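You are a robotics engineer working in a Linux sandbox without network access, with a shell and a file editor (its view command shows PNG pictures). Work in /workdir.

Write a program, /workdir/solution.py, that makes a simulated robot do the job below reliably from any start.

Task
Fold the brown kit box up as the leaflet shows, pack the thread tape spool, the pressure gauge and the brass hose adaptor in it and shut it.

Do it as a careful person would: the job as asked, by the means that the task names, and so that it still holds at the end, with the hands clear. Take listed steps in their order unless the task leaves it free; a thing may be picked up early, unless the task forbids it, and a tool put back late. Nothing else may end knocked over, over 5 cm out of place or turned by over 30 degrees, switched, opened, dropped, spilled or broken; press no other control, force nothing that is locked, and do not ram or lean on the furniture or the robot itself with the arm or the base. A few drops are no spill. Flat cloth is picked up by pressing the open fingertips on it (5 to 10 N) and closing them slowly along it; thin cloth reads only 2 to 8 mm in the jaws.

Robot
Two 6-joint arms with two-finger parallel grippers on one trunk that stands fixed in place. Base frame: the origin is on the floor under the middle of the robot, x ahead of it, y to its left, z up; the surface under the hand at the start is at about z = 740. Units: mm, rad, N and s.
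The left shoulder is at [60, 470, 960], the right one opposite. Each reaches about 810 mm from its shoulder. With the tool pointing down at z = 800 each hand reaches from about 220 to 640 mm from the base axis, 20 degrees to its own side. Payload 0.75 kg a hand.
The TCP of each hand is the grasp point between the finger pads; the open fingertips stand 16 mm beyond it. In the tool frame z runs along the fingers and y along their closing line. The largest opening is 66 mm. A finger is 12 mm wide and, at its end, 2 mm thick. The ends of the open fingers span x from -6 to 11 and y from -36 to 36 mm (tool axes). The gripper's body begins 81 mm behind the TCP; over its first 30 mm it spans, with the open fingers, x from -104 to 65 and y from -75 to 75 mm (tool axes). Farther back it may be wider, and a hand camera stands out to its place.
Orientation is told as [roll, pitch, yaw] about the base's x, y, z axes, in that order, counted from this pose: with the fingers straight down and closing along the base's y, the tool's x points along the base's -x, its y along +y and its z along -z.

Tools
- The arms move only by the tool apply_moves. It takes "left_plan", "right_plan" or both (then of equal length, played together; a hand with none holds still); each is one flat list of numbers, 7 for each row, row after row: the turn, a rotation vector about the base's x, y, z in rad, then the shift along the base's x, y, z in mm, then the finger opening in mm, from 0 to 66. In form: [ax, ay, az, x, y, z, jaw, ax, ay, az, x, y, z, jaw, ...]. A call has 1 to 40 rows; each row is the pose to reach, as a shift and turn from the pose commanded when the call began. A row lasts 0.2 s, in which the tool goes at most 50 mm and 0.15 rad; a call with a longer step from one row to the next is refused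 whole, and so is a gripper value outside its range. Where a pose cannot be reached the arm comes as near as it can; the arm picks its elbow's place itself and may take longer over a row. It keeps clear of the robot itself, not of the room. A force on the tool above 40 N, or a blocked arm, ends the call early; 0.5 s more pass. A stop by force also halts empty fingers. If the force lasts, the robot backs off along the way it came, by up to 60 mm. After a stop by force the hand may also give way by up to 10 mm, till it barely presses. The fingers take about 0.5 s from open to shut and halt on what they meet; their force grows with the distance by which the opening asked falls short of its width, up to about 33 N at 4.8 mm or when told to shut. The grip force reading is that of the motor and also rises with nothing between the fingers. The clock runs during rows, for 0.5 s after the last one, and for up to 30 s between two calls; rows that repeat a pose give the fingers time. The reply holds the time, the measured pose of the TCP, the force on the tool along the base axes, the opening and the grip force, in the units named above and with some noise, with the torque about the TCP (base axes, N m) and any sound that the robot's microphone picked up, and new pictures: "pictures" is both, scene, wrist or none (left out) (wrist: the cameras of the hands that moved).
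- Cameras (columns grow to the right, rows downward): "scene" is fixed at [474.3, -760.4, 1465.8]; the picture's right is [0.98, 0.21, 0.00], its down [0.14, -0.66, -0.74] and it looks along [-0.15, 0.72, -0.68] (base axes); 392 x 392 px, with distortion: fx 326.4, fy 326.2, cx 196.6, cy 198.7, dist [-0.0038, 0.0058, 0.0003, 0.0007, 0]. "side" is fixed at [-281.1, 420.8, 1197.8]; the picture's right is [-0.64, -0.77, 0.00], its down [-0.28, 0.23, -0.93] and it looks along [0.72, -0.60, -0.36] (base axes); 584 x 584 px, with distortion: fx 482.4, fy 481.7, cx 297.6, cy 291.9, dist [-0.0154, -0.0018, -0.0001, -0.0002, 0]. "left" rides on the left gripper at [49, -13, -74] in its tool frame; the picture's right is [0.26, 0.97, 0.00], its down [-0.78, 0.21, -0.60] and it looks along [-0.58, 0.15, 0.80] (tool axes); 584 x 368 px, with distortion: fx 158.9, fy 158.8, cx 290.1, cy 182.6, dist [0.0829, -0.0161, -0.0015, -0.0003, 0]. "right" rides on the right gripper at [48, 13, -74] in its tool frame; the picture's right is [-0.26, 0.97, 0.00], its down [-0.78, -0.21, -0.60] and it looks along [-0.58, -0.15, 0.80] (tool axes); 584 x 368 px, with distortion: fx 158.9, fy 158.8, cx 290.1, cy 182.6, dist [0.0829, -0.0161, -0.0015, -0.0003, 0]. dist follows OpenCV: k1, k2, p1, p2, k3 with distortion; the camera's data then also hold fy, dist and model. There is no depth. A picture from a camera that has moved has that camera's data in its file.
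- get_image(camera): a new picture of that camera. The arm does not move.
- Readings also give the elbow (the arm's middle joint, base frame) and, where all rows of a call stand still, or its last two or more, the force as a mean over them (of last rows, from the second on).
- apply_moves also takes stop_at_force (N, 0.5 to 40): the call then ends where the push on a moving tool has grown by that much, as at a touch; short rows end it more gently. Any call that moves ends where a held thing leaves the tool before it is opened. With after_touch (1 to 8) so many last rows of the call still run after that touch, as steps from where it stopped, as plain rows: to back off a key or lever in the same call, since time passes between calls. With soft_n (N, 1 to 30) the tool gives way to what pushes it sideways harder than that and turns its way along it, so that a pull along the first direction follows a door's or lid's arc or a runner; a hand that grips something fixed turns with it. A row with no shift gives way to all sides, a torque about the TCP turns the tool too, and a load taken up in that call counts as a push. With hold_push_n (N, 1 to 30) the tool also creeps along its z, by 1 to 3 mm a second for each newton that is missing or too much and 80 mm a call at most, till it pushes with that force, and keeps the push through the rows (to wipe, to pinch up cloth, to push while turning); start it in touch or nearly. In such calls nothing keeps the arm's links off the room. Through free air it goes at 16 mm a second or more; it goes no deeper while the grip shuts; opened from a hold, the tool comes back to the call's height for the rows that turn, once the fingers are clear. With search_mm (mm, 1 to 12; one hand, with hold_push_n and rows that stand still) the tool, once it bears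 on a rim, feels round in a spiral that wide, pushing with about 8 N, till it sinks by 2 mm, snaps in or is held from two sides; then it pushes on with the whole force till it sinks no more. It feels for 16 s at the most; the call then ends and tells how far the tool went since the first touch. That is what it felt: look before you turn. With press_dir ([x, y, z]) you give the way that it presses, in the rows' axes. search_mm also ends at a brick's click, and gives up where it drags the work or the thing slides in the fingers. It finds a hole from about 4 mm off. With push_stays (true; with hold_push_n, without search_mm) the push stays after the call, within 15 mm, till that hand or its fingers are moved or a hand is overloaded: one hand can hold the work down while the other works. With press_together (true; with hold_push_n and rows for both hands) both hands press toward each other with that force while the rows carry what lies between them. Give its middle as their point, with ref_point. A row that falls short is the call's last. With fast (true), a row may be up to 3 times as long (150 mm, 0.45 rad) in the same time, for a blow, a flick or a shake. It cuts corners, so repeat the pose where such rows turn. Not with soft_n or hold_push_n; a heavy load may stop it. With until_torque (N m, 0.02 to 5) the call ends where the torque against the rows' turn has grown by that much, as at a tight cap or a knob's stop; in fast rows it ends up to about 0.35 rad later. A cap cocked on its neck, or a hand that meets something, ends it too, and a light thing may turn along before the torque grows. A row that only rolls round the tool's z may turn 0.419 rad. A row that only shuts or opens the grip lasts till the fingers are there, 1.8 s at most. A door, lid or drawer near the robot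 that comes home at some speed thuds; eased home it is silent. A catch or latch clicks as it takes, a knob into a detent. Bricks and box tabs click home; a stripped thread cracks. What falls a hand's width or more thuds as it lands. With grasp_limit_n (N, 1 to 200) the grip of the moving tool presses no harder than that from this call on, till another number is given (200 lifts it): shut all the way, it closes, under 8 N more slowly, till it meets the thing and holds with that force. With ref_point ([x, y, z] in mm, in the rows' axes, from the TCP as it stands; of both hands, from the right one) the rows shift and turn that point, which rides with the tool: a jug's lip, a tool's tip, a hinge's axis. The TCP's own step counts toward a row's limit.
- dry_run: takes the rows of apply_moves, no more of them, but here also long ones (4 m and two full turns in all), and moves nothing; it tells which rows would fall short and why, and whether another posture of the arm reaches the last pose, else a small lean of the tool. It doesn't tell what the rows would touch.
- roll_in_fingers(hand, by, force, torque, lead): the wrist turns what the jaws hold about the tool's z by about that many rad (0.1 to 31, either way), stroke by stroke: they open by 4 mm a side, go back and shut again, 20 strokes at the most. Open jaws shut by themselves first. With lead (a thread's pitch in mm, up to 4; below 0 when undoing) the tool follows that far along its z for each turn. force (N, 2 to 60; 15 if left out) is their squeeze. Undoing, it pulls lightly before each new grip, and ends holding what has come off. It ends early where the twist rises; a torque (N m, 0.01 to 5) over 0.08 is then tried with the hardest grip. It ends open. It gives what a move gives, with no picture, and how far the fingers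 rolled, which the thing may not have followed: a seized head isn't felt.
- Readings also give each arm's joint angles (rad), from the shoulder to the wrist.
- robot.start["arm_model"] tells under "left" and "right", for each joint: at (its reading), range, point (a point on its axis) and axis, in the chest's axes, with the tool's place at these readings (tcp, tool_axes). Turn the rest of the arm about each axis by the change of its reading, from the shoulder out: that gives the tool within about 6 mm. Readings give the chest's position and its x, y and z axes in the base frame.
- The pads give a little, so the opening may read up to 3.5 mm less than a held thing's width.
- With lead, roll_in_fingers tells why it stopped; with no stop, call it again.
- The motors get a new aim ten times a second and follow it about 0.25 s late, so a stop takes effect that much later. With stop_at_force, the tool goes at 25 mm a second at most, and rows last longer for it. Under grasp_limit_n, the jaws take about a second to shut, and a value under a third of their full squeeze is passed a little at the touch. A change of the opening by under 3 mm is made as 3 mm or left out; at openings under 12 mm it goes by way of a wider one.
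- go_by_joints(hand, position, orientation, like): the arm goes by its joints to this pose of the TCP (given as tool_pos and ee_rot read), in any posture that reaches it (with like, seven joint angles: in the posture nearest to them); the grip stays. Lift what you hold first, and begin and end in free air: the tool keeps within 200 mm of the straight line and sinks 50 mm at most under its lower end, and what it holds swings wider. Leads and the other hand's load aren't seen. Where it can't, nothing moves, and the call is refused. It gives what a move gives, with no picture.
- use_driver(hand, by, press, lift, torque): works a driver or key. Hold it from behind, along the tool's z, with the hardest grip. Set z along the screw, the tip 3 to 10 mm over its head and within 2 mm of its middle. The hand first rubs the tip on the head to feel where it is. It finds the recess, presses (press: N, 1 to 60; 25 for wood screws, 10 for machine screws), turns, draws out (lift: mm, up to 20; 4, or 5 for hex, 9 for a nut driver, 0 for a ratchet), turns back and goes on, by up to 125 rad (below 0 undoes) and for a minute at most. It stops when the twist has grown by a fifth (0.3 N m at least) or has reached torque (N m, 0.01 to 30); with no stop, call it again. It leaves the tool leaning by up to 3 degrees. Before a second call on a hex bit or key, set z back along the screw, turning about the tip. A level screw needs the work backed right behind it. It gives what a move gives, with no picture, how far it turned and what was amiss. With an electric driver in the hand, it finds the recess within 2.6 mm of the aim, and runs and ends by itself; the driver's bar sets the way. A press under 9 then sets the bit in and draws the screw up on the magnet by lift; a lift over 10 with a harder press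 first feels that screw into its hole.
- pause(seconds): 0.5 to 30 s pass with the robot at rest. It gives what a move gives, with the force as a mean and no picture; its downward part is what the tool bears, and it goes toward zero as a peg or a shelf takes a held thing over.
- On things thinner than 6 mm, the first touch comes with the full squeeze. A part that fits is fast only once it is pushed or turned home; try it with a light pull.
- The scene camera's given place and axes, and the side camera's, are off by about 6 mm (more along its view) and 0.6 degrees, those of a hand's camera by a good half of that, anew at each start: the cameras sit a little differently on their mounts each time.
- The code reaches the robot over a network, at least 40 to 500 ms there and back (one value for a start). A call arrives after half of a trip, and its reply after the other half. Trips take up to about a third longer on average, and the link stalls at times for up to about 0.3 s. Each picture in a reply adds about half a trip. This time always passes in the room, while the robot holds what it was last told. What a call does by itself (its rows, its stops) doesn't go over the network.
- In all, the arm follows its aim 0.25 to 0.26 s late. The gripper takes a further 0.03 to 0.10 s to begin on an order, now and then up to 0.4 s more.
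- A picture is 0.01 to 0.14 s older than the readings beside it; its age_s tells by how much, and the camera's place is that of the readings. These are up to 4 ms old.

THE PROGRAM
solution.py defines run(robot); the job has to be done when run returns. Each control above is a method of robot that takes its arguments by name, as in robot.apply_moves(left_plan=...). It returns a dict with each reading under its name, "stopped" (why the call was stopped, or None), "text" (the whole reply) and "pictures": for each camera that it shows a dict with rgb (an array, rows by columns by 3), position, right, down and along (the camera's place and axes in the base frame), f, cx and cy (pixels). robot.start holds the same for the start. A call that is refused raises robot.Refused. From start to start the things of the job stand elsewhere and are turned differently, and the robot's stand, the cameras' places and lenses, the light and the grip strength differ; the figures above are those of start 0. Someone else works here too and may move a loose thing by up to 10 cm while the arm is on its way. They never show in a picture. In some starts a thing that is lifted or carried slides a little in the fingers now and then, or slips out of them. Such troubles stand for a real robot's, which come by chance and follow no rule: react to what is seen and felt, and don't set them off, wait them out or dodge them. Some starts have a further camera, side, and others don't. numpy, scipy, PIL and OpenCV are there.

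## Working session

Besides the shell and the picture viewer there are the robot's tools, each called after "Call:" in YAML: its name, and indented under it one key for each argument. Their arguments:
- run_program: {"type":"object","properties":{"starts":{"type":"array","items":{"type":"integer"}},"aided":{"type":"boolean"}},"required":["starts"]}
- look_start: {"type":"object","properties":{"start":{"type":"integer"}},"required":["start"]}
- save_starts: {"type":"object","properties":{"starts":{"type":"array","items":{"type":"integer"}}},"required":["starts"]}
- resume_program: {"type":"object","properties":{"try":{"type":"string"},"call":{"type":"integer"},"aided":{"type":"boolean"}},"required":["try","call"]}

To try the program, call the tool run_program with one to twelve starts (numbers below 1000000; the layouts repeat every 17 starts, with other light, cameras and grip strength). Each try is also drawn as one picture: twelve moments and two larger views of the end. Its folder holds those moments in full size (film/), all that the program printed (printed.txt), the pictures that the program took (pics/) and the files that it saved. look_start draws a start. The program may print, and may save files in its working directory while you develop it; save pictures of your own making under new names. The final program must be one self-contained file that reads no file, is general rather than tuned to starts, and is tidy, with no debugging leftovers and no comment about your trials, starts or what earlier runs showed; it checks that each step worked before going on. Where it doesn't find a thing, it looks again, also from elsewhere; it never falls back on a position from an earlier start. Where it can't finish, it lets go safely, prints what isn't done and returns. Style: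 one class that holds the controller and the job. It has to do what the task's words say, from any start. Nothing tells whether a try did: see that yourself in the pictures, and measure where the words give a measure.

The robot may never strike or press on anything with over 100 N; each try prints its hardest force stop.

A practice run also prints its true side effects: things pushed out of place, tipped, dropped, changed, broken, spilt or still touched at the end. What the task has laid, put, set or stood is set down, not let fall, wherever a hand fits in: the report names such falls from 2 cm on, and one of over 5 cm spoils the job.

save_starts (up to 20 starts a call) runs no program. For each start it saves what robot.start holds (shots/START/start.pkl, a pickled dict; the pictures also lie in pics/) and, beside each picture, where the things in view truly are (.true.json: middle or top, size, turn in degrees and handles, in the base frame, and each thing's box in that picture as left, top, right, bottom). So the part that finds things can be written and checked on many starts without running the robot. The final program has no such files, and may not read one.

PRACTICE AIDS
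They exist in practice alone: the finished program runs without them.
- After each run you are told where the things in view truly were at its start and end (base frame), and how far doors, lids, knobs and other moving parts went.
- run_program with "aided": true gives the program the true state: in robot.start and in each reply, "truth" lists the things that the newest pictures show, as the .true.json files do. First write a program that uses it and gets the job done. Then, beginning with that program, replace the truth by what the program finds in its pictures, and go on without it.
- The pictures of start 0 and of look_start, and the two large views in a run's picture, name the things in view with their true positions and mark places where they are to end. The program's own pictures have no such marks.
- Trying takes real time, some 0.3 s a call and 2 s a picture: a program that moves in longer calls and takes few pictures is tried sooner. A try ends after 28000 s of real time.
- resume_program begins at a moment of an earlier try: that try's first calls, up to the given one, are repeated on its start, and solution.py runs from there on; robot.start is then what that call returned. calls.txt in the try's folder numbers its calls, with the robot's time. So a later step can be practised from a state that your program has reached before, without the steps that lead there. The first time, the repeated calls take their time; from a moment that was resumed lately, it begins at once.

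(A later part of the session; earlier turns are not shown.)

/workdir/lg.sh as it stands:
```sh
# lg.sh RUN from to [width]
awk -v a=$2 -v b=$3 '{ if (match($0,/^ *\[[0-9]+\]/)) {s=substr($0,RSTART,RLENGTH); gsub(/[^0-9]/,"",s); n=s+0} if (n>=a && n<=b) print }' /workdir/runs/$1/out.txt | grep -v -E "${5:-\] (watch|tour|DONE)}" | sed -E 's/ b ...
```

View /workdir/v/a.png

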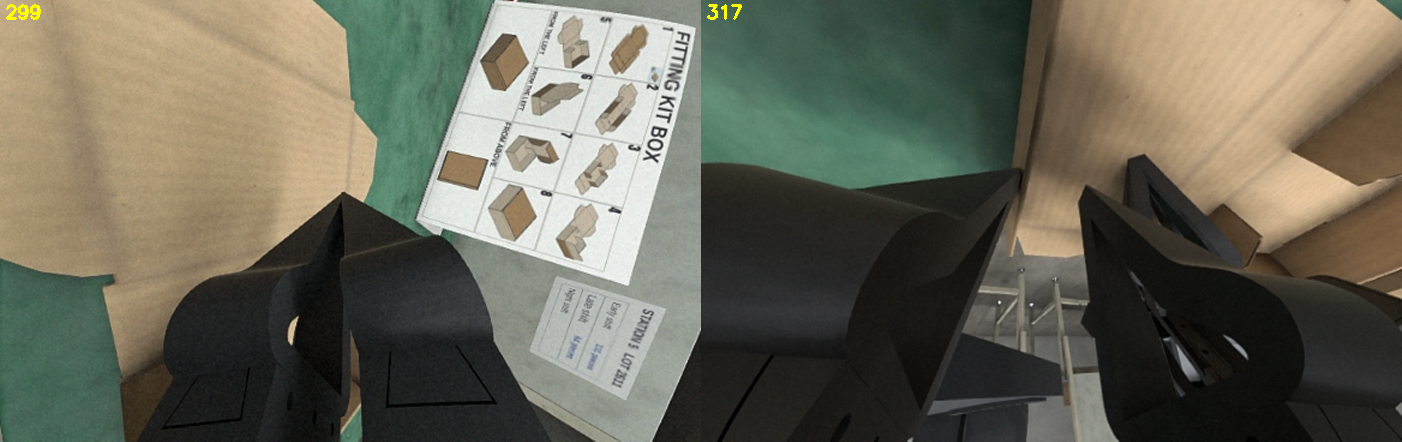

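```bash
cd /workdir && sh lg.sh 059_start15 397 500 190 '\] (tour|DONE|part|watch)' | head -60; echo ...; sh lg.sh 059_start8 313 523 170 '\] (tour|DONE|watch|search)' | head -90
```

```text
[397] measure back 15 55.3 55.3 16.7
[397] inspected back r tip (-25.3 236.7 195.2) miss (-1 0.8 -0.4) F (12.4 -1.4 -0.4) jaw 0 (4.8 -2.9 -0.6) {back:[16.7 15.9] lid:[-0.1 0.8]}
== state 397 raise the lid t 959.5 cpu 84
[397] team 0.1 left [2 None]
[397] team inf None [None None]
[397] place (378.8 37.1 3.6) [1.4 [(347.8 -24.9 3.6)]] 1
[397] packers {left:12.1 right:3.7}
[397] team inf None [None None]
[397] place (378.8 37.1 3.6) [1.4 [(347.8 -24.9 3.6)]] 1
[397] shift right (378.8 37.1 3.6) (347.8 -24.9 3.6)
[402] team 0.1 right [3 None]
[402] team 0.1 right [0 None]
[407] gripped r tip (11 314 3) miss (1.1 -2 -0.5) F (2.1 -1.3 4.1) jaw 40.5 (1.6 -1.2 -1) {}
[407] aside adaptor right 0.9 (464.7 -312.9 0) (499.5 -319 744.9)
[411] put r tip (-20.6 337.3 3) miss (-1.1 0.4 -0.5) F (-0.1 -0.7 2.6) jaw 40.5 (1.6 -1.2 -1) {}
[416] search 1.8 1.9 (1.6 0 0)
[420] gripped r tip (-13.8 337.1 1.1) miss (-0.6 -1 -1.5) F (-2.9 -0.6 4.2) jaw 40.8 (2.7 -0.8 -0.5) {}
[424] put r tip (10 32.8 0.5) miss (2 2.8 -4.9) F (2.3 1.9 3.2) jaw 40.8 (77.7 -242.8 14.5) {}
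== state 426 pack the adaptor t 1023.9 cpu 88
[426] team 0.3 right [1 None]
[429] search 0 0.3 (-38.9 101.1 -0.5)
While trying to pack the spool: the box has moved.
[436] team inf None [None None]
[436] place (272.1 225.2 3.3) [3.8 [(334.1 -22.8 3.3)]] 1
[436] shift left (272.1 225.2 3.3) (334.1 -22.8 3.3)
[442] search 1.5 1.7 (1.6 4.7 -0)
[442] team 0.2 right [1 None]
[448] gripped r tip (-215.6 254.7 3.2) miss (-0.7 1.5 0.6) F (-2.6 0.5 5.1) jaw 51.3 (3.9 0.3 -0.2) {top:[81.6 76.2] back:[22 15.9]}
[453] put r tip (-36.3 -4.9 5.3) miss (1.7 -1.9 -0.1) F (-2.9 -2.7 6.3) jaw 51.3 (3.9 0.3 -0.2) {back:[24.2 15.9]}
== state 455 pack the spool t 1086.1 cpu 93
[455] team 0.1 right [1 None]
[460] gripped r tip (4.7 363.2 2.1) miss (-0.8 -0.3 -0.5) F (-3.5 -0.9 4) jaw 41.1 (3.9 -0.6 -0.2) {}
[464] put r tip (43.4 -6.6 3.4) miss (1.4 3.4 -2) F (-0.9 -1 1.5) jaw 41.1 (76.9 -296.6 5.8) {inner:[97.5 99] back:[12.4 15.9]}
== state 466 pack the gauge t 1112.4 cpu 93
[466] team 0.7 right [7 9]
[469] search -0.1 0.4 (-74.7 68.4 -0.2)
While trying to shut the lid: the box has moved.
[479] lid (-1136 -1273 -298 -168.3 -220.2 -127.6 -150.7 -157 -50.2 -85.1 70.1 73.5) [13.1 -2 62.8]
   [480] ! left hand out of reach, approached as far as the arm can: row 11 (row 11: the arm would meet the robot's body; short by 6 mm and 0.14 rad)
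While trying to shut the lid: a move ended early (out of reach, approached as far as the arm can: row 11 (row 11: the arm would meet the robot's body; short by 6 mm and 0.14 rad)).
[487] lid (-1137.5 -1270.1 -285.9 -159.4 -203.5 -135.8 -151.2 -138.4 -47.3 -81.8 58.6 74.2) [13.1 -2 62.8]
   [488] ! left hand out of reach, approached as far as the arm can: row 11 (row 11: the arm would meet the robot's body; short by 5 mm and 0.14 rad)
While trying to shut the lid: a move ended early (out of reach, approached as far as the arm can: row 11 (row 11: the arm would meet the robot's body; short by 5 mm and 0.14 rad)).
[495] lid (-1136 -1269.2 -289.4 -193.5 -213.4 -146.9 -160.6 -140.2 -36.9 -70.7 60 76.3) [13.1 -2 62.8]
   [496] ! left hand out of reach, approached as far as the arm can: row 11 (row 11: the arm would meet the robot's body; short by 5 mm and 0.105 rad)
While trying to shut the lid: a move ended early (out of reach, approached as far as the arm can: row 11 (row 11: the arm would meet the robot's body; short by 5 mm and 0.105 rad)).
...
[313] measure back 18 51.1 51.1 18.5
[313] inspected back l tip (29.3 236.9 198.2) miss (1.6 0.4 0.6) F (-11.1 1.5 -0.1) jaw 0 (-0 2.8 0.6) {back:[18.5 18.8] lid:[10.8 -0.5]}
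== state 313 raise the lid t 958.5 cpu 87
[313] team inf None [None None]
[313] place (351 -93.2 -0.4) [1.5 [(351 30.8 -0.4)]] 2
[313] team 0.1 right [0 None]
[313] packers {left:13.5 right:0.4}
[313] team 0.1 right [0 None]
[313] team 0.3 right [1 None]
[315] part adaptor (481.3 -209.3 0) 0.7 (482 -215 1.2)
[316] part adaptor (482.2 -208.7 0) 0.6 (482 -215 1.2)
[318] gripped r tip (164.8 -61.6 2.7) miss (-0.3 -0.1 0.1) F (-0.7 -0.6 4.5) jaw 29.9 (-1.5 3.1 0.3) {lid:[0.1 -0.7]}
While trying to pack the adaptor: the adaptor is not in the jaws.
[326] part adaptor (482.7 -213.3 0) 0.9 (485 -220 1.4)
[327] part spool (438.9 -355.1 0) 0.9 (441 -362 -2.1)
[328] part gauge (399.8 -452.9 nan) 0.9 (399 -468 -1.8)
[328] team 0.2 right [1 None]
[330] part adaptor (478.9 -221.6 0) 0.8 (485 -220 1.4)
[331] part adaptor (477.3 -221.8 0) 0.8 (485 -220 1.4)
[333] gripped r tip (164 -74 2.8) miss (-0.3 -0 0.2) F (-0.4 -0.7 5.8) jaw 30 (-1.4 1.4 0.4) {}
While trying to pack the adaptor: the adaptor is not in the jaws.
[340] part adaptor (480.7 -213.1 0) 0.9 (483 -219 1.4)
[341] part spool (439.3 -354.9 0) 0.9 (441 -362 -2.1)
[342] part gauge (398.4 -453.6 nan) 1 (399 -468 -1.8)
[342] team inf None [None None]
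[342] place (349.4 -95 -0.4) [1.5 [(349.4 -33 -0.1)]] 1
[342] shift right (349.4 -95 -0.4) (349.4 -33 -0.1)
[346] team 0.2 left [0 None]
[347] part adaptor (476 -217.3 0) 0.8 (483 -219 1.4)
[348] part adaptor (474.2 -218 0) 0.8 (483 -219 1.4)
[350] gripped r tip (136.8 -175.9 2.3) miss (0.1 -1.1 -0.3) F (-0.1 -0.6 5.3) jaw 36.3 (-2.4 1.3 0.8) {top:[81.3 71.9]}
[350] aside adaptor right 19.1 (474.2 -218 0) (320 -180 744)
[354] put r tip (-21.3 -148.9 2.1) miss (-1.4 -0.8 -0.5) F (-1.1 -3.5 8.5) jaw 36.2 (-2.4 1.3 0.8) {top:[81.3 71.9]}
[356] part adaptor (322.4 -174.2 0) 0.9 (328 -174 -4.3)
[357] part adaptor (321.8 -173.1 0) 0.9 (328 -174 -4.3)
[358] part adaptor (322.4 -176.2 0) 0.8 (328 -174 -4.3)
[360] gripped r tip (-18.2 -143.5 2.8) miss (-0.5 0.7 0.2) F (-1.6 0.3 6) jaw 35.8 (-2.4 1.3 0.8) {top:[81.3 71.9]}
[360] aside adaptor right 18.5 (322.4 -176.2 0) (320 -180 744)
[364] put r tip (-20.3 -148.8 2.5) miss (-0.4 -0.7 -0.1) F (0.1 0.6 9.4) jaw 35.8 (-2.4 1.3 0.8) {top:[81.3 71.9]}
[366] part adaptor (319.6 -178.4 0) 0.9 (326 -178 -4.2)
[367] part adaptor (318.9 -178.4 0) 0.9 (326 -178 -4.2)
[368] part adaptor (320 -180.2 0) 0.9 (326 -178 -4.2)
[370] gripped r tip (-20.9 -148.1 2) miss (-1 0.3 -0.6) F (1.1 1.9 3.8) jaw 35.6 (-2.4 1.3 0.8) {top:[81.3 71.9]}
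[370] aside adaptor right 18.5 (320 -180.2 0) (320 -180 744)
[374] put r tip (-20.9 -149.3 1.9) miss (-1.1 -1.2 -0.7) F (-0.8 -0.3 7.3) jaw 35.6 (-2.4 1.3 0.8) {top:[81.3 71.9]}
[376] part adaptor (318.9 -179.3 0) 0.8 (325 -179 -4.2)
[377] part adaptor (318.4 -179.3 0) 0.8 (325 -179 -4.2)
[378] part adaptor (318 -181.3 0) 0.9 (325 -179 -4.2)
[380] gripped r tip (-22.9 -149.1 2) miss (-1.1 0.5 -0.6) F (-0.3 2.1 5) jaw 35.8 (-2.4 1.3 0.8) {top:[81.3 71.9]}
[380] aside adaptor right 18.5 (318 -181.3 0) (320 -180 744)
[384] put r tip (-19.2 -147.3 2) miss (0.7 0.9 -0.6) F (-0.5 -1.2 6) jaw 35.8 (-2.4 1.3 0.8) {top:[81.3 71.9]}
[386] part adaptor (322 -177.1 0) 0.9 (328 -176 -4.2)
While trying to pack the adaptor: the adaptor is out of reach.
[393] part adaptor (325.8 -172.7 0) 0.9 (328 -176 -4.2)
[394] part spool (438.9 -355.8 0) 0.6 (441 -362 -2.1)
[395] part gauge (669.3 -379.3 nan) 0.6 (399 -468 -1.8)
[395] team 0.2 left [0 None]
[396] part adaptor (320.2 -178 0) 0.9 (328 -176 -4.2)
[397] part adaptor (321.6 -178.7 0) 0.8 (328 -176 -4.2)
[399] gripped r tip (-13.4 -148.4 1.4) miss (0.5 -0.8 -1.2) F (-1.3 0.8 4.9) jaw 35.8 (-3.9 2 -0.3) {top:[81.3 70.4]}
[399] aside adaptor right 18.8 (321.6 -178.7 0) (320 -180 744)
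[403] put r tip (-15.6 -150.6 1.4) miss (-0.3 -1.5 -1.2) F (-0.5 1.1 6.5) jaw 35.8 (-3.9 2 -0.3) {top:[81.3 70.4]}
[405] part adaptor (321.6 -177.3 0) 0.9 (329 -177 -4.4)
[406] part adaptor (322.4 -178.2 0) 0.9 (329 -177 -4.4)
[407] part adaptor (322.2 -178.9 0) 0.8 (329 -177 -4.4)
[409] gripped r tip (-13.3 -148.2 1.6) miss (-0.1 -0.4 -1) F (1.1 1.6 6.9) jaw 35.8 (-3.9 2 -0.3) {top:[81.3 70.4]}
[409] aside adaptor right 18.5 (322.2 -178.9 0) (320 -180 744)
[413] put r tip (-13.8 -147.9 7.6) miss (1.5 1.1 5) F (-2.6 -4.9 16.7) jaw 30 (-3.9 2 -0.3) {top:[81.3 70.4]}
[415] part adaptor (323.3 -177.1 0) 0.9 (330 -176 -4.4)
[416] part adaptor (323.3 -176.4 0) 0.8 (330 -176 -4.4)
[417] part adaptor (322.7 -177.6 0) 0.8 (330 -176 -4.4)
[419] gripped r tip (-14.7 -147.4 1.4) miss (-1.9 -1.1 -1.2) F (-0.5 -0.2 4.4) jaw 35.8 (-3.9 2 -0.3) {top:[81.3 70.4]}
[419] aside adaptor right 18.5 (322.7 -177.6 0) (320 -180 744)
[423] put r tip (-15.8 -149.9 1.7) miss (-0.5 -0.8 -0.9) F (-0.5 -1 6) jaw 35.8 (-3.9 2 -0.3) {top:[81.3 70.4]}
[425] part adaptor (322 -178 0) 0.9 (329 -176 -4.4)
[426] part adaptor (321.3 -178.2 0) 0.9 (329 -176 -4.4)
[427] part adaptor (321.3 -178.7 0) 0.8 (329 -176 -4.4)
[429] gripped r tip (-14.7 -147.9 2.1) miss (-0.6 -0.3 -0.5) F (1 1.5 5.8) jaw 35.8 (-3.9 2 -0.3) {top:[81.3 70.4]}
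[429] aside adaptor right 18.5 (321.3 -178.7 0) (320 -180 744)
[433] put r tip (-16.2 -150.4 2.3) miss (-0.9 -1.4 -0.3) F (0.6 1.6 10.7) jaw 35.8 (-3.9 2 -0.3) {top:[81.3 70.4]}
[435] part adaptor (319.3 -178.7 0) 0.9 (327 -178 -4.4)
While trying to pack the adaptor: the adaptor is out of reach.
[442] part adaptor (326 -172.7 0) 0.9 (327 -178 -4.4)
[443] part spool (439.3 -355.6 0) 0.6 (441 -362 -2.1)
[444] part gauge (671.8 -388.7 nan) 0.6 (399 -468 -1.8)
[444] team 0.2 right [1 None]
[446] part adaptor (317.8 -178.9 0) 0.8 (327 -178 -4.4)
[447] part adaptor (317.6 -180 0) 0.8 (327 -178 -4.4)
[449] gripped r tip (-17.9 -149.5 1.9) miss (0.1 -0.2 -0.7) F (-0 -0.6 3.5) jaw 35.8 (-3.7 2 -0.3) {top:[81.3 69.9]}
[453] put r tip (8.9 29.8 4.9) miss (0.9 -0.2 -0.5) F (3 4.7 7.1) jaw 35.8 (-3.7 2 -0.3) {top:[81.3 69.9]}
```

```bash
cd /workdir && cat part_motion.py
```

```text
class KitBoxJob:
    """The controller of both arms, what they see, and the job."""

    def __init__(self, robot):
        self.robot = robot
        self.reading = dict(robot.start)
        self.fixed = [c for c in ('scene', 'side') if c in robot.start['pictures']]
        chest = np.array(robot.start['chest position'])
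        self.shoulder = {h: chest + robot.start['arm_model'][h]['point'][1] for h in HANDS}
        self.state, self.doubt = np.zeros(len(SPREAD)), np.diag(SPREAD ** 2)
        self.state[SLOT['box']] = 420, 100, 0
        self.mount, self.looked_from, self.balance = {}, {}, {}
        self.aim = {h: self.joints(h) for h in HANDS}
        self.command = {h: (DOWN, self.read_pose(h)[1]) for h in HANDS}
        self.jaw = {h: float(np.clip(self.reading[h + '_opening'], 0, 66)) for h in HANDS}
        self.load = {h: np.zeros(3) for h in HANDS}
        self.drift = {h: np.zeros(6) for h in HANDS}
        self.lag = {h: np.r_[0, 0, -9, np.zeros(3), 0, -.005, -.004, 0, 0, 0, -.015, 0, PLAY] for h in HANDS}
        self.lag_doubt = {h: np.diag(np.r_[[3.0] * 3, [.002] * 3, [.008] * 6, .015, .015, PLAY * .25] ** 2)
                          for h in HANDS}
        self.obstacles, self.edges = np.zeros((0, 3)), np.array([[0, 0, -1e3]])
        self.parts, self.packed, self.stuck, self.packers = {}, set(), set(), []
        self.holder, self.carrier, self.heard, self.arm_gap = None, None, '', 6
        self.tries, self.done = Counter(), []

    # ---- the arms -------------------------------------------------------------------------

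    def arm_pose(self, hand, q):
        """Tool axes, TCP, elbow and wrist at joint angles q, as the robot reckons them."""
        waist = about(2, q[..., 0])
        elbow = self.shoulder[hand] + waist @ about(1, q[..., 1]) @ UPPER
        forearm = waist @ about(1, q[..., 1] + q[..., 2])
        wrist = elbow + forearm[..., 2] * FORE
        axes = forearm @ about(2, q[..., 3]) @ about(1, q[..., 4]) @ about(2, q[..., 5])
        return axes, wrist + axes[..., 2] * HAND, elbow, wrist

    def arm_joints(self, hand, axes, tcp):
        """The inverse of arm_pose, elbow up; a pose too far away puts the elbow past its limit."""
        w = tcp - axes[..., 2] * HAND - self.shoulder[hand]
        far, upper, bend = np.linalg.norm(w, axis=-1), np.linalg.norm(UPPER), np.arctan2(UPPER[0], UPPER[2])
        q0 = np.arctan2(w[..., 1], w[..., 0])
        inner = np.arccos(np.clip((far ** 2 - upper ** 2 - FORE ** 2) / (2 * upper * FORE), -1, 1))
        q1 = (np.arctan2(np.hypot(w[..., 0], w[..., 1]), w[..., 2]) - bend
              - np.arctan2(FORE * np.sin(inner), upper + FORE * np.cos(inner)))
        q2 = inner + bend - np.maximum(far - upper - FORE + 1, 0)
        m = np.swapaxes(about(2, q0) @ about(1, q1 + q2), -1, -2) @ axes
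        return np.stack([q0, q1, q2, np.arctan2(m[..., 1, 2], m[..., 0, 2]), np.arccos(np.clip(m[..., 2, 2], -1, 1)),
                         np.arctan2(m[..., 2, 1], -m[..., 2, 0])], -1)

    def jacobian(self, hand, q):
        axes, tcp, elbow, wrist = self.arm_pose(hand, q)
        waist = about(2, q[..., 0])
        forearm = waist @ about(1, q[..., 1] + q[..., 2])
        spin = np.stack([waist[..., 2], waist[..., 1], waist[..., 1], forearm[..., 2],
                         (forearm @ about(2, q[..., 3]))[..., 1], axes[..., 2]], -2)
        levers = np.stack([tcp - self.shoulder[hand]] * 2 + [tcp - elbow] + [tcp - wrist] * 3, -2)
        return np.swapaxes(np.concatenate([np.cross(spin, levers), spin], -1), -1, -2)

    def read_pose(self, hand):
        axes = Rotation.from_euler('xyz', self.reading[hand + '_ee_rot']).as_matrix() @ DOWN
        return axes, np.array(self.reading[hand + '_tool_pos'], float)

    def joints(self, hand):
        return self.arm_joints(hand, *self.read_pose(hand))

    def pose(self, hand, q=None, state=None):
        """Where the hand truly is (tool axes, fingertips) when its joints read q."""
        state = self.state if state is None else state
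        error, here = state[SLOT[hand]], state[SLOT[hand + ' here']]
        axes, tcp = self.arm_pose(hand, (self.joints(hand) if q is None else q) + error[:6])[:2]
        return axes @ turn(error[12:] + here[3:]), tcp + axes @ (TIP + error[9:12]) + error[6:9] + here[:3]

    def joints_for(self, hand, axes, tip):
        """The inverse of pose."""
        error, here = self.state[SLOT[hand]], self.state[SLOT[hand + ' here']]
        axes = axes @ turn(error[12:] + here[3:]).T
        return self.arm_joints(hand, axes, tip - axes @ (TIP + error[9:12]) - error[6:9] - here[:3]) - error[:6]

    def lag_terms(self, hand, q, drift):
        """How the command has to lead the tool, per coefficient: offset, sag and friction."""
        J = self.jacobian(hand, q)
        _, _, elbow, wrist = self.arm_pose(hand, q)
        lever = [np.hypot(*(wrist - self.shoulder[hand])[:2]) / 500, np.hypot(*(wrist - elbow)[:2]) / 300]
        return np.hstack([np.eye(6), J, J[:, 1:3] * lever, J * drift]), J

    def rows_along(self, hand, stops, step=25.0):
        """Rows (joints, jaw, force) on straight lines through stops: (axes, tip, jaw, force), None to keep."""
        now = (*self.pose(hand, self.aim[hand]), self.jaw[hand], self.load[hand])
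        rows = []
        for stop in stops:
            to = tuple(a if b is None else b for a, b in zip(now, (*stop, None, None, None, None)))
            swing = turn_of(to[0] @ now[0].T)
            count = max(1, np.linalg.norm(to[1] - now[1]) / step, np.linalg.norm(swing) / min(.11, step / 90),
                        np.linalg.norm(to[3] - now[3]) / 3)
            for t in np.linspace(0, 1, int(np.ceil(count)) + 1)[1:]:
                tip, jaw, force = (a + (b - a) * t for a, b in zip(now[1:], to[1:]))
                rows.append((self.joints_for(hand, turn(swing * t) @ now[0], tip), jaw, force))
            now = to
        return rows

    def commands(self, hand, rows):
        """The poses to command so that a hand follows some rows, each with the state that it leaves."""
        last, drift, (axes, tcp), plan = self.aim[hand], self.drift[hand], self.command[hand], []
        for q, jaw, force in rows:
            if (q < Q_LOW).any() or (q > Q_HIGH).any():
                raise RuntimeError(f'the {hand} arm cannot reach a pose')
            drift, last = np.clip(drift + (q - last) / .002, -1, 1), q
            terms, J = self.lag_terms(hand, q, drift)
            lead = terms @ self.lag[hand] + J @ (J[:3].T @ force / STIFF)
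            want = self.arm_pose(hand, q)
            swing, shift = turn_of(turn(lead[3:]) @ want[0] @ axes.T), want[1] + lead[:3] - tcp
            axes = turn(swing * min(1, .148 / (np.linalg.norm(swing) + 1e-9))) @ axes
            tcp = tcp + shift * min(1, 49 / (np.linalg.norm(shift) + 1e-9))
            plan.append((axes, tcp, jaw, q, drift, force))
        return plan

    def play(self, rows, rest=1, free=True, carrying=False, pictures=None, **options):
        """Run rows for one hand or both; free says that they end touching nothing.

        Card that slips from between the fingers stops the robot too; then the rest of the rows is run.
        """
        count = max(len(own) for own in rows.values()) + rest
        rows = {hand: own + own[-1:] * (count - len(own)) for hand, own in rows.items()}
        plans = {hand: self.commands(hand, own) for hand, own in rows.items()}
        for first in range(0, count, 40):
            call = dict(options, pictures=pictures) if pictures and first + 40 >= count else dict(options)
            for hand, plan in plans.items():
                axes0, tcp0 = self.command[hand]
                call[hand + '_plan'] = [float(v) for axes, tcp, jaw, *_ in plan[first:first + 40]
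                                        for v in (*turn_of(axes @ axes0.T), *(tcp - tcp0), np.clip(jaw, 0, 66))]
            reply = self.take_in(self.robot.apply_moves(**call))
            trouble = reply['stopped'] or ''.join(re.findall(r'out of reach.*', reply['text']))
            row = re.search(r'row (\d+)', trouble)
            done = min(count, first + (int(row[1]) - 1 if row else 40))
            for hand, plan in plans.items():
                if done:
                    axes, tcp, self.jaw[hand], self.aim[hand], self.drift[hand], self.load[hand] = plan[done - 1]
                    self.command[hand] = (axes, tcp)
                if trouble:
                    self.lose_track(hand, bool(reply['stopped']))
            if 'left the tool' in trouble and not carrying:
                return self.play({hand: own[min(done, count - 1):] for hand, own in rows.items()}, 1, free, False, pictures, **options)
            if trouble:
                self.arm_gap += 8 * ('other arm' in trouble)
                raise RuntimeError(f'a move ended early ({trouble})')
        for hand in plans:
            if free and hand != self.holder:
                self.learn_lag(hand)

    def take_in(self, reply):
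        self.reading.update(reply)
        self.heard += ''.join(line for line in reply['text'].splitlines() if line.startswith('heard'))
        return reply

    def lose_track(self, hand, backed_off):
        """After a call that ended early the command is known only roughly; a stop makes the hand rest where it is."""
        if backed_off:
            self.aim[hand], self.command[hand] = self.joints(hand), self.read_pose(hand)
            self.drift[hand], self.load[hand] = np.zeros(6), np.zeros(3)
            self.lag[hand][:6] -= self.lag_terms(hand, self.aim[hand], self.drift[hand])[0] @ self.lag[hand]
        self.lag_doubt[hand][:6, :6] += np.diag([8.0] * 3 + [.02] * 3) ** 2

    def learn_lag(self, hand):
        terms, J = self.lag_terms(hand, self.aim[hand], self.drift[hand])
        miss = J @ (self.aim[hand] - self.joints(hand))
        doubt = self.lag_doubt[hand]
        doubt[:6, :6] += np.diag([.4] * 3 + [.0005] * 3) ** 2
        expected = terms @ doubt @ terms.T + np.diag([.9] * 3 + [.004] * 3) ** 2
        surprise = miss @ np.linalg.solve(expected, miss)
        gain = doubt @ terms.T @ np.linalg.inv(expected * max(1, surprise / 25))
        self.lag[hand] += gain @ miss
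        doubt -= gain @ terms @ doubt

    def move(self, hand, stops, step=25.0, **how):
        """Move one hand; a hand that holds the box down leans against the push."""
        rows = {hand: self.rows_along(hand, stops, step)}
        other = OTHER[hand]
        if other == self.holder and not how.get('free', True):
            rows[other] = [(self.aim[other], self.jaw[other], np.r_[-BRACE * force[:2], self.load[other][2]])
                           for _, _, force in rows[hand]]
        self.play(rows, **how)

    def wait(self, seconds):
        self.take_in(self.robot.pause(seconds=seconds))
```

```bash
cd /workdir && grep -n "" runs/059_start15/calls.txt | sed -n '600,640p' | cut -c1-200 | head -5; grep -n "robot's body" runs/059_start15/calls.txt | head -3 | cut -c1-300; sh lg.sh 059_start15 466 482 190 '\] (tour|DONE|part)'; grep -h -E '^\s+\[[0-9]+\] !' runs/05[4-9]*/out.txt | sed -E 's/\[[0-9]+\]//; s/row [0-9]+//g; s/[0-9.]+ (mm|rad|N)/X/g' | sort | uniq -c | sort -rn | cut -c1-220
```

```text
== state 466 pack the gauge t 1112.4 cpu 93
[466] team 0.7 right [7 9]
[467] watch 2.1 231.4 (0 0 0)
[469] search -0.1 0.4 (-74.7 68.4 -0.2)
While trying to shut the lid: the box has moved.
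[477] watch 150.1 23.1 (0 -0.1 -0)
[479] lid (-1136 -1273 -298 -168.3 -220.2 -127.6 -150.7 -157 -50.2 -85.1 70.1 73.5) [13.1 -2 62.8]
[479] watch 156.5 42.2 (-0 0 0)
   [480] ! left hand out of reach, approached as far as the arm can: row 11 (row 11: the arm would meet the robot's body; short by 6 mm and 0.14 rad)
While trying to shut the lid: a move ended early (out of reach, approached as far as the arm can: row 11 (row 11: the arm would meet the robot's body; short by 6 mm and 0.14 rad)).
     18     ! heard: click, click
      6     ! right hand out of reach, approached as far as the arm can:  (: the arm would meet the other arm; short by X and X)
      6     ! left hand out of reach, approached as far as the arm can:  (: the arm would meet the robot's body; short by X and X)
      1     ! heard: thud, thud, thud
      1     ! heard: thud
```

```bash
cd /workdir && cat part_vision.py
```

```text
    # ---- the box as a model ---------------------------------------------------------------

    def box(self, state=None):
        """Axes and origin of the box frame."""
        x, y, yaw = (self.state if state is None else state)[SLOT['box']]
        return about(2, yaw), np.array([x, y, TABLE + HALF])

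    def place(self):
        return self.state[SLOT['box']].copy()

    def folds(self, state=None):
        return dict(zip(HINGES, (self.state if state is None else state)[SLOT['folds']]))

    def expect(self, name, angle, spread):
        """Set what a crease is believed to stand at."""
        i = SLOT['folds'].start + HINGES.index(name)
        self.state[i] = angle
        self.doubt[i, :] = self.doubt[:, i] = 0
        self.doubt[i, i] = spread ** 2

    def loosen(self, shift, swing):
        """The box has been touched and may have slid."""
        self.doubt[SLOT['box'], SLOT['box']] += np.diag([shift, shift, swing]) ** 2

    def frames(self, folds=None, state=None):
        """For each panel: how its flat coordinates map to the room, and its crease (point, axis)."""
        folds = {**self.folds(state), **(folds or {})}
        out = {'base': (*self.box(state), np.zeros(3), np.zeros(3))}
        for name in HINGES:
            parent, point, way, _ = PANELS[name]
            axes, origin = out[parent][:2]
            point, axis = np.array([*point, 0.0]), np.array([way[1], -way[0], 0.0])
            fold = turn(axis * np.radians(folds[name]))
            out[name] = (axes @ fold, origin + axes @ (point - fold @ point), origin + axes @ point, axes @ axis)
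        return out

    @staticmethod
    def rim(frames, pitch=3.5):
        """Points along the panels' outlines, with outward and face normals and the panel's number."""
        points, outward, faces, owner = [], [], [], []
        for i, name in enumerate(NAMES):
            axes, origin = frames[name][:2]
            corners = np.array([(*c, 0) for c in PANELS[name][3]], float)
            for a, b in zip(corners, np.roll(corners, -1, 0)):
                length = np.linalg.norm(b - a)
                count = max(1, int((length - 3) / pitch))
                along = 2 + (length - 4) * (np.arange(count) + .5) / count
                points.append((a + along[:, None] * (b - a) / length) @ axes.T + origin)
                outward.append(np.tile(axes @ np.cross(b - a, Z) / length, (count, 1)))
                faces.append(np.tile(axes[:, 2], (count, 1)))
                owner.append(np.full(count, i))
        return tuple(np.concatenate(v) for v in (points, outward, faces, owner))

    @staticmethod
    def hits(frames, eye, points):
        """Per panel, at what share of the way from the eye to each point the ray meets it."""
        out = np.full((len(NAMES), len(points)), np.inf)
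        for i, name in enumerate(NAMES):
            axes, origin = frames[name][:2]
            start, ray = (eye - origin) @ axes, (points - eye) @ axes
            share = -start[2] / np.where(abs(ray[:, 2]) < 1e-9, 1e-9, ray[:, 2])
            spot = start[:2] + ray[:, :2] * share[:, None]
            corners = np.array(PANELS[name][3], float)
            normals = (np.roll(corners, -1, 0) - corners)[:, ::-1] * [1, -1]
            inside = (spot @ normals.T < (corners * normals).sum(1)).all(1) & (share > 0)
            out[i, inside] = share[inside]
        return out

    # ---- seeing ---------------------------------------------------------------------------

    def shot(self, camera, reply=None):
        """A picture, with the joints that it was taken at."""
        reply = reply or self.robot.get_image(camera=camera)
        picture = dict(reply['pictures'][camera], camera=camera)
        red, green, blue = np.moveaxis(picture['rgb'].astype(np.float32), -1, 0)
        mat = (green > red * 1.2) & (green > blue) & (green > 50)
        if mat.mean() > (.3 if camera in self.balance else .01):
            self.balance[camera] = MAT / np.median(picture['rgb'][mat], 0)
        picture['image'] = (picture['rgb'] * self.balance.get(camera, 1.0)).astype(np.float32)
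        u, _, v = np.linalg.svd(np.array([picture['right'], picture['down'], picture['along']]).T)
        picture['axes'], picture['eye'] = u @ v, np.array(picture['position'], float)
        picture['q'] = {h: self.joints(h) for h in HANDS}
        picture['jaws'] = {h: self.reading[h + '_opening'] for h in HANDS}
        return picture

    def view(self, shot, state=None):
        """The shot with its camera's place as now estimated."""
        state, camera = self.state if state is None else state, shot['camera']
        if camera in HANDS:
            axes, tip = self.pose(camera, shot['q'][camera], state)
            return dict(shot, axes=axes @ self.mount[camera][0], eye=tip + axes @ self.mount[camera][1])
        error = state[SLOT[camera]]
        return dict(shot, axes=turn(error[3:]) @ shot['axes'], eye=shot['eye'] + error[:3])

    def calibrate_mounts(self):
        """Find where each hand camera sits from the outline of its own fingers."""
        shots = {h: [self.shot(h, self.robot.start)] for h in HANDS}
        for jaw in (40, 15):
            self.play({h: [(self.aim[h], jaw, self.load[h])] for h in HANDS}, rest=3, free=False, pictures='wrist')
            for hand in HANDS:
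                shots[hand].append(self.shot(hand, self.reading))
        for hand in HANDS:
            axes, tcp = self.read_pose(hand)
            told = axes.T @ shots[hand][-1]['axes'], (shots[hand][-1]['eye'] - tcp) @ axes - TIP
            self.mount[hand] = self.fit_mount(shots[hand], *told)

    def fit_mount(self, shots, axes, eye):
        def moved(shot, x):
            return dict(shot, axes=turn(x[:3]) @ axes, eye=eye + x[3:])

        def misses(x):
            return np.concatenate([((project(moved(s, x), p) - m) * n).sum(1) for s, p, m, n in found])

        x, steps = np.zeros(6), np.diag([1e-4] * 3 + [1e-2] * 3)
        prior = np.diag([.004] * 3 + [3.5] * 3) ** 2
        for reach in (22, 14, 8, 4, 2):
            found = [(s, *self.finger_edges(moved(s, x), reach)) for s in shots]
            for _ in range(4):
                miss = misses(x)
                J = np.array([(misses(x + step) - miss) / step.sum() for step in steps]).T
                sigma = max(.4, reach / 5)
                weight = 1 / (sigma ** 2 + miss ** 2) / 3
                x = x - np.linalg.solve(J.T @ (J * weight[:, None]) + np.linalg.inv(prior),
                                        J.T @ (weight * miss) + np.linalg.solve(prior, x))
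        return turn(x[:3]) @ axes, eye + x[3:]

    @staticmethod
    def finger_edges(view, reach):
        a, b, a_up, b_up = np.array([[9.2, .5, 16.2], [-.6, .1, 15.2], [15, 14.5, -14], [-11.3, 3, -14]]) - TIP
        lines = [(p, q, t) for p, q, ts in ((a, b, np.linspace(.2, .8, 6)), (a, a_up, np.linspace(.08, 1, 14)),
                                            (b, b_up, np.linspace(.08, 1, 14))) for t in ts]
        pad, flip = Y * view['jaws'][view['camera']] / 2, np.array([1, -1, 1])
        points, along, middle = (np.r_[v, v * flip] for v in (
            np.array([p + (q - p) * t + pad for p, q, t in lines]), np.array([unit(q - p) for p, q, _ in lines]),
            np.tile((a + b + a_up + b_up) / 4 + pad, (len(lines), 1))))
        pixels = project(view, points)
        normal = unit((project(view, points + along) - pixels)[:, ::-1] * [-1, 1])
        normal *= np.sign(((pixels - project(view, middle)) * normal).sum(1))[:, None]
        offsets = np.arange(-reach - 1.5, reach + 1.51, .5)
        grey = sample(view['rgb'].mean(2).astype(np.float32), pixels[:, None] + normal[:, None] * offsets[:, None])
        slope = (grey[:, 4:] - grey[:, :-4])[:, 1:-1]
        score = slope * (grey[:, :-6] < 65)
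        best = np.clip(score.argmax(1), 1, score.shape[1] - 2)
        good = score[np.arange(len(best)), best] > 20
        found = pixels + normal * (offsets[3:-3][best] + peak(slope, best) / 2)[:, None]
        return points[good], found[good], normal[good]

    def outline(self, view, frames, pitch=3.5):
        """The model's edges that a view shows: points, the way out across them, their panel, and if no card lies behind."""
        points, outward, faces, owner = self.rim(frames, pitch)
        sight = view['eye'] - points
        points = points + faces * (np.sign((sight * faces).sum(1)) * HALF * ((sight * outward).sum(1) < 0))[:, None]
        along = np.cross(outward, faces)
        across = unit(np.cross(along, sight))
        across *= np.sign((across * outward).sum(1))[:, None]
        beyond = np.min([self.hits(frames, view['eye'], points + across * d) for d in (2.5, 5)], 0)
        clear = np.array([abs((points - frames[name][1]) @ frames[name][0][:, 2]) > 6 for name in NAMES])
        keep = (np.isinf(beyond) | (beyond > 1) & clear).all(0)
        pixels = project(view, points)
        normal = unit((project(view, points + along) - pixels)[:, ::-1] * [-1, 1])
        normal *= np.sign(((project(view, points + across) - pixels) * normal).sum(1))[:, None]
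        return tuple(v[keep] for v in (points, across, pixels, normal, owner, np.isinf(beyond).all(0)))

    def card_edges(self, view, frames, reach):
        """Model points on the box's silhouette and where the picture shows card meeting the mat near them."""
        points, _, pixels, normal, owner, free = self.outline(view, frames)
        offsets = np.arange(-reach - 3, reach + 3.01, .5)
        strip = sample(view['image'], pixels[:, None] + normal[:, None] * offsets[:, None])
        stuff, signal = colours(strip), strip[..., 0] - .6 * strip[..., 1]
        slope = signal[:, 4:-8] - signal[:, 8:-4]
        score = slope * (stuff['card'][:, :-12] & stuff['mat'][:, 12:])
        best = np.clip(score.argmax(1), 1, score.shape[1] - 2)
        good = free & (score[np.arange(len(best)), best] > 10)
        found = pixels + normal * (offsets[6:-6][best] + peak(slope, best) / 2)[:, None]
        return points[good], found[good], normal[good], owner[good]

    def evidence(self, shots, folds=None, names=NAMES, width=3.0):
        """How many points along some panels' edges the shots bear out, and how many they contradict."""
        frames, votes = self.frames(folds), []
        for view in map(self.view, shots):
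            _, _, pixels, normal, owner, free = self.outline(view, frames, 5)
            own = np.isin(owner, [NAMES.index(name) for name in names])
            for offset in (width * .6, width):
                sides = sample(view['image'], pixels[:, None] + normal[:, None] * [[-offset], [offset]])
                card, mat = (colours(sides)[k].T for k in ('card', 'mat'))
                contrast = abs(np.diff(np.log(sides.sum(2) + 20))[:, 0])
                votes.append(np.select([mat[0], ~card[0], mat[1], ~card[1], free],
                                       [-1, 0, 1, 0, -1], np.clip(contrast * 6 - .5, -.5, 1)) * own / 2)
        votes = np.concatenate(votes)
        return votes[votes > 0].sum(), -votes[votes < 0].sum()

    def edge_equations(self, shot, state, frames, reach):
        """The misses of the model's edges in a shot (pixels) and how they change with the state."""
        view = self.view(shot, state)
        points, found, normal, owner = self.card_edges(view, frames, reach)
        pixels = project(view, points)
        pull = np.stack([((project(view, points + e * .01) - pixels) * normal).sum(1) * 100 for e in (X, Y, Z)], 1)
        J = np.zeros((len(points), len(state)))
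        for key in (shot['camera'], shot['camera'] + ' here'):
            for i in range(len(state))[SLOT.get(key, slice(0))]:
                nudged = self.view(shot, state + np.eye(len(state))[i] * 1e-4)
                swing, shift = turn_of(nudged['axes'] @ view['axes'].T), nudged['eye'] - view['eye']
                J[:, i] = -(pull * (shift + np.cross(swing, points - view['eye']))).sum(1) * 1e4
        J[:, SLOT['box']] = np.c_[pull[:, :2], np.cross(points - frames['base'][1], pull)[:, 2]]
        for i, name in enumerate(NAMES):
            own = owner == i
            while name != 'base':
                point, axis = frames[name][2:]
                J[own, SLOT['folds'].start + HINGES.index(name)] = np.radians(
                    np.cross(points[own] - point, pull[own]) @ axis)
                name = PANELS[name][0]
        return ((pixels - found) * normal).sum(1), J

    def fit(self, shots, reaches=(14, 8, 4, 2.5, 2)):
        """Update the whole estimate from shots of one moment; gives the number of edge points that agree."""
        for shot in shots:
            hand = shot['camera']
            if hand in HANDS:
                q, here = shot['q'][hand], SLOT[hand + ' here']
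                keep = np.exp(-np.linalg.norm((q - self.looked_from.get(hand, q)) * [2, 2, 2, 1, 1, 1]) / 1.2)
                self.state[here] *= keep
                self.doubt[here, :] *= keep
                self.doubt[:, here] *= keep
                self.doubt[here, here] += np.diag(SPREAD[here] ** 2 * (1.02 - keep ** 2))
                self.looked_from[hand] = q
        prior, state = np.linalg.inv(self.doubt), self.state.copy()
        for reach in reaches:
            frames = self.frames(state=state)
            miss, J = (np.concatenate(v) for v in zip(*[
                self.edge_equations(s, state, frames, reach if s['camera'] in HANDS else max(2, reach / 2.5))
                for s in shots]))
            change = np.zeros(len(state))
            for _ in range(5):
                weight = 1 / (max(.4, reach / 5) ** 2 + (miss + J @ change) ** 2) / 6
                total = J.T @ (J * weight[:, None]) + prior
                change = -np.linalg.solve(total, J.T @ (weight * miss) + prior @ (state - self.state))
            state += change
        agree = int((abs(miss + J @ change) < 1).sum())
        if agree >= 30:
            self.state, self.doubt = state, np.linalg.inv(total)
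        return agree

    def measure(self, shots, name, angles, along=()):
        """Take a crease to stand at the angle that the edges of its panel, and of some along with it, bear out best.

        Gives False, and changes nothing, where the shots leave the angle open.
        """
        def score(angle):
            return np.subtract(*self.evidence(shots, {name: angle}, (name, *along)))

        scores = np.array([score(a) - abs(a - self.folds()[name]) / 30 for a in angles])
        best = angles[scores.argmax()]
        margin = scores.max() - scores[abs(angles - best) > 13].max(initial=0)
        self.note('measure', name, best, scores.max(), margin, self.true_folds().get(name))
        if margin < 2.5:
            return False
        near = best + np.arange(-6, 6.1)
        weights = np.exp([score(a) - scores.max() for a in near])
        self.expect(name, near @ weights / weights.sum(), 2)
        self.fit(shots, (3, 2))
        return True

    @staticmethod
    def layer(view, plus, minus=None):
        """A picture that is 1 on one stuff, -1 on another and 0 elsewhere."""
        stuff = colours(view['image'])
        return cv2.blur(stuff[plus].astype(np.float32) - stuff.get(minus, 0), (2, 2) if view['camera'] in HANDS else (1, 1))

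    def find_box(self, shots, middle, span, step):
        """Search for the box, folded as it is believed to be, by its silhouette; gives its place and how well that agrees."""
        axes, origin = self.box()
        shapes = []
        for view in map(self.view, shots):
            points, across, _, _, _, free = self.outline(view, self.frames(), 16)
            sight = points - view['eye']
            level = unit(across - sight * across[:, 2:] / sight[:, 2:])
            sides = [(points + level * d - origin)[free] @ axes + HALF * Z for d in (-step[0] / 2, step[0] / 2)]
            shapes.append((view, self.layer(view, 'card', 'mat'), *sides))

        def score(places):
            return sum(sign * sample(layer, project(view, placed(points, places))).mean(1) / 2
                       for view, layer, *sides in shapes for sign, points in zip((1, -1), sides))

        return best_place(score, middle, span, step)

    def believe(self, place):
        """Take the box to be at about a place."""
        self.state[SLOT['box']] = place
        self.doubt[SLOT['box'], :] = self.doubt[:, SLOT['box']] = 0
        self.loosen(8, .05)

    def find_leaflet(self, shots):
        """Put the leaflet's board among the obstacles."""
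        def board(across, up):
            spots = grid(across, up)
            return np.c_[spots[:, 0] * LEAFLET[0], spots[:, 1] * LEAFLET[2], spots[:, 1] * LEAFLET[1]]

        face = board(np.linspace(-.94, .94, 10), (.04, .3, .6, .9))
        around = np.r_[board((-1.1, 1.1), (.1, .3, .6, .9)), board(np.linspace(-.9, .9, 10), [0]) - 16 * Y]
        views = [(view, self.layer(view, 'white', 'mat')) for view in map(self.view, shots)]

        def score(places):
            return sum(sign * sample(layer, project(view, placed(points, places))).mean(1)
                       for view, layer in views for sign, points in ((1, face), (-.7, around)))

        place, agreement = best_place(score, [600, 100, -1.2], (250, 400, 1.1), (20, 25, .1))
        if agreement > .4:
            self.obstacles = placed(board(np.linspace(-1, 1, 22), np.linspace(0, 1, 14)), place)

    def find_table(self, shots):
        """The table's edges, as the hull of the patch of mat and card that the box lies on."""
        xs, ys = np.arange(100, 850, 5.0), np.arange(-650, 750, 5.0)
        cells = grid(xs, ys, [TABLE]).reshape(len(xs), len(ys), 3)
        seen = np.any([sample(self.layer(view, 'mat'), project(view, cells)) > .6 for view in map(self.view, shots)], 0)
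        seen = cv2.morphologyEx(seen.astype(np.uint8), cv2.MORPH_OPEN, np.ones((3, 3), np.uint8))
        rim = self.rim(self.frames())[0][:, :2]
        linked = cv2.dilate(seen, np.ones((5, 5), np.uint8))
        cv2.fillConvexPoly(linked, ((rim[ConvexHull(rim).vertices] - cells[0, 0, :2]) / 5)[:, ::-1].astype(np.int32), 1)
        labels = cv2.connectedComponents(linked)[1]
        own = labels == labels[tuple(((self.box()[1] - cells[0, 0])[:2] / 5).astype(int))]
        self.edges = ConvexHull(np.r_[cells[own & (seen > 0), :2], rim]).equations

    def inside_table(self, points):
        """How far inside the table's edges some points lie."""
        return -(points[..., :2] @ self.edges[:, :2].T + self.edges[:, 2]).max(-1)

    def find_part(self, name, shots, middle, span, step):
        """The place (x, y, yaw) near a middle where the shots show a part best, and how well they do (about 0 to 1)."""
        radius, height, _, colour, rings = PARTS[name]
        tests = []
        for view in map(self.view, shots):
            ground = self.layer(view, 'mat') + self.layer(view, 'card')
            sight = unit(np.r_[middle[:2], TABLE] - view['eye'])
            side, around = unit(np.cross(sight, Z)), ring(1, 0, 16)[:, :2]
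            way, flat = around @ [side, np.cross(side, sight)], around @ [side, np.cross(Z, side)]
            edge = flat * radius + Z * height * (flat @ sight > 0)[:, None]
            gap = max(1.5, 1.3 * np.linalg.norm(np.r_[middle[:2], TABLE] - view['eye']) / view['f'])
            tests += [(view, ground, edge + way * gap, .3), (view, ground, edge - way * gap, -.3)]
            tests += [(view, self.layer(view, colour), ring(r, height), .7 / len(rings)) for r in rings]
            if name == 'gauge':
                tests += [(view, self.layer(view, 'red') + self.layer(view, 'white'), ring(radius + 3, height), -.6)]
            if name == 'adaptor':
                tests += [(view, self.layer(view, 'white'), ring(radius + 3, height), -1.5)]

        def score(places):
            return (sum(weight * sample(layer, project(view, placed(points, places))).mean(1) for view, layer, points, weight in tests)
                    - (self.inside_table(places) < 0) * 9)

        place, agreement = best_place(score, np.r_[middle[:2], 0], (*span, 0), (step, step, 1))
        if name == 'gauge':
            stem, yaws = grid((26, 30, 34), (-2, 2), [height / 2]), np.arange(72) * np.pi / 36
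            brass = sum(sample(self.layer(view, 'brass'), project(view, placed(stem, grid(place[:1], place[1:2], yaws)))).sum(1)
                        for view in map(self.view, shots))
            place[2] = np.angle((brass ** 2) @ np.exp(1j * yaws)) if brass.max() > 2 else np.nan
        return place, agreement
```

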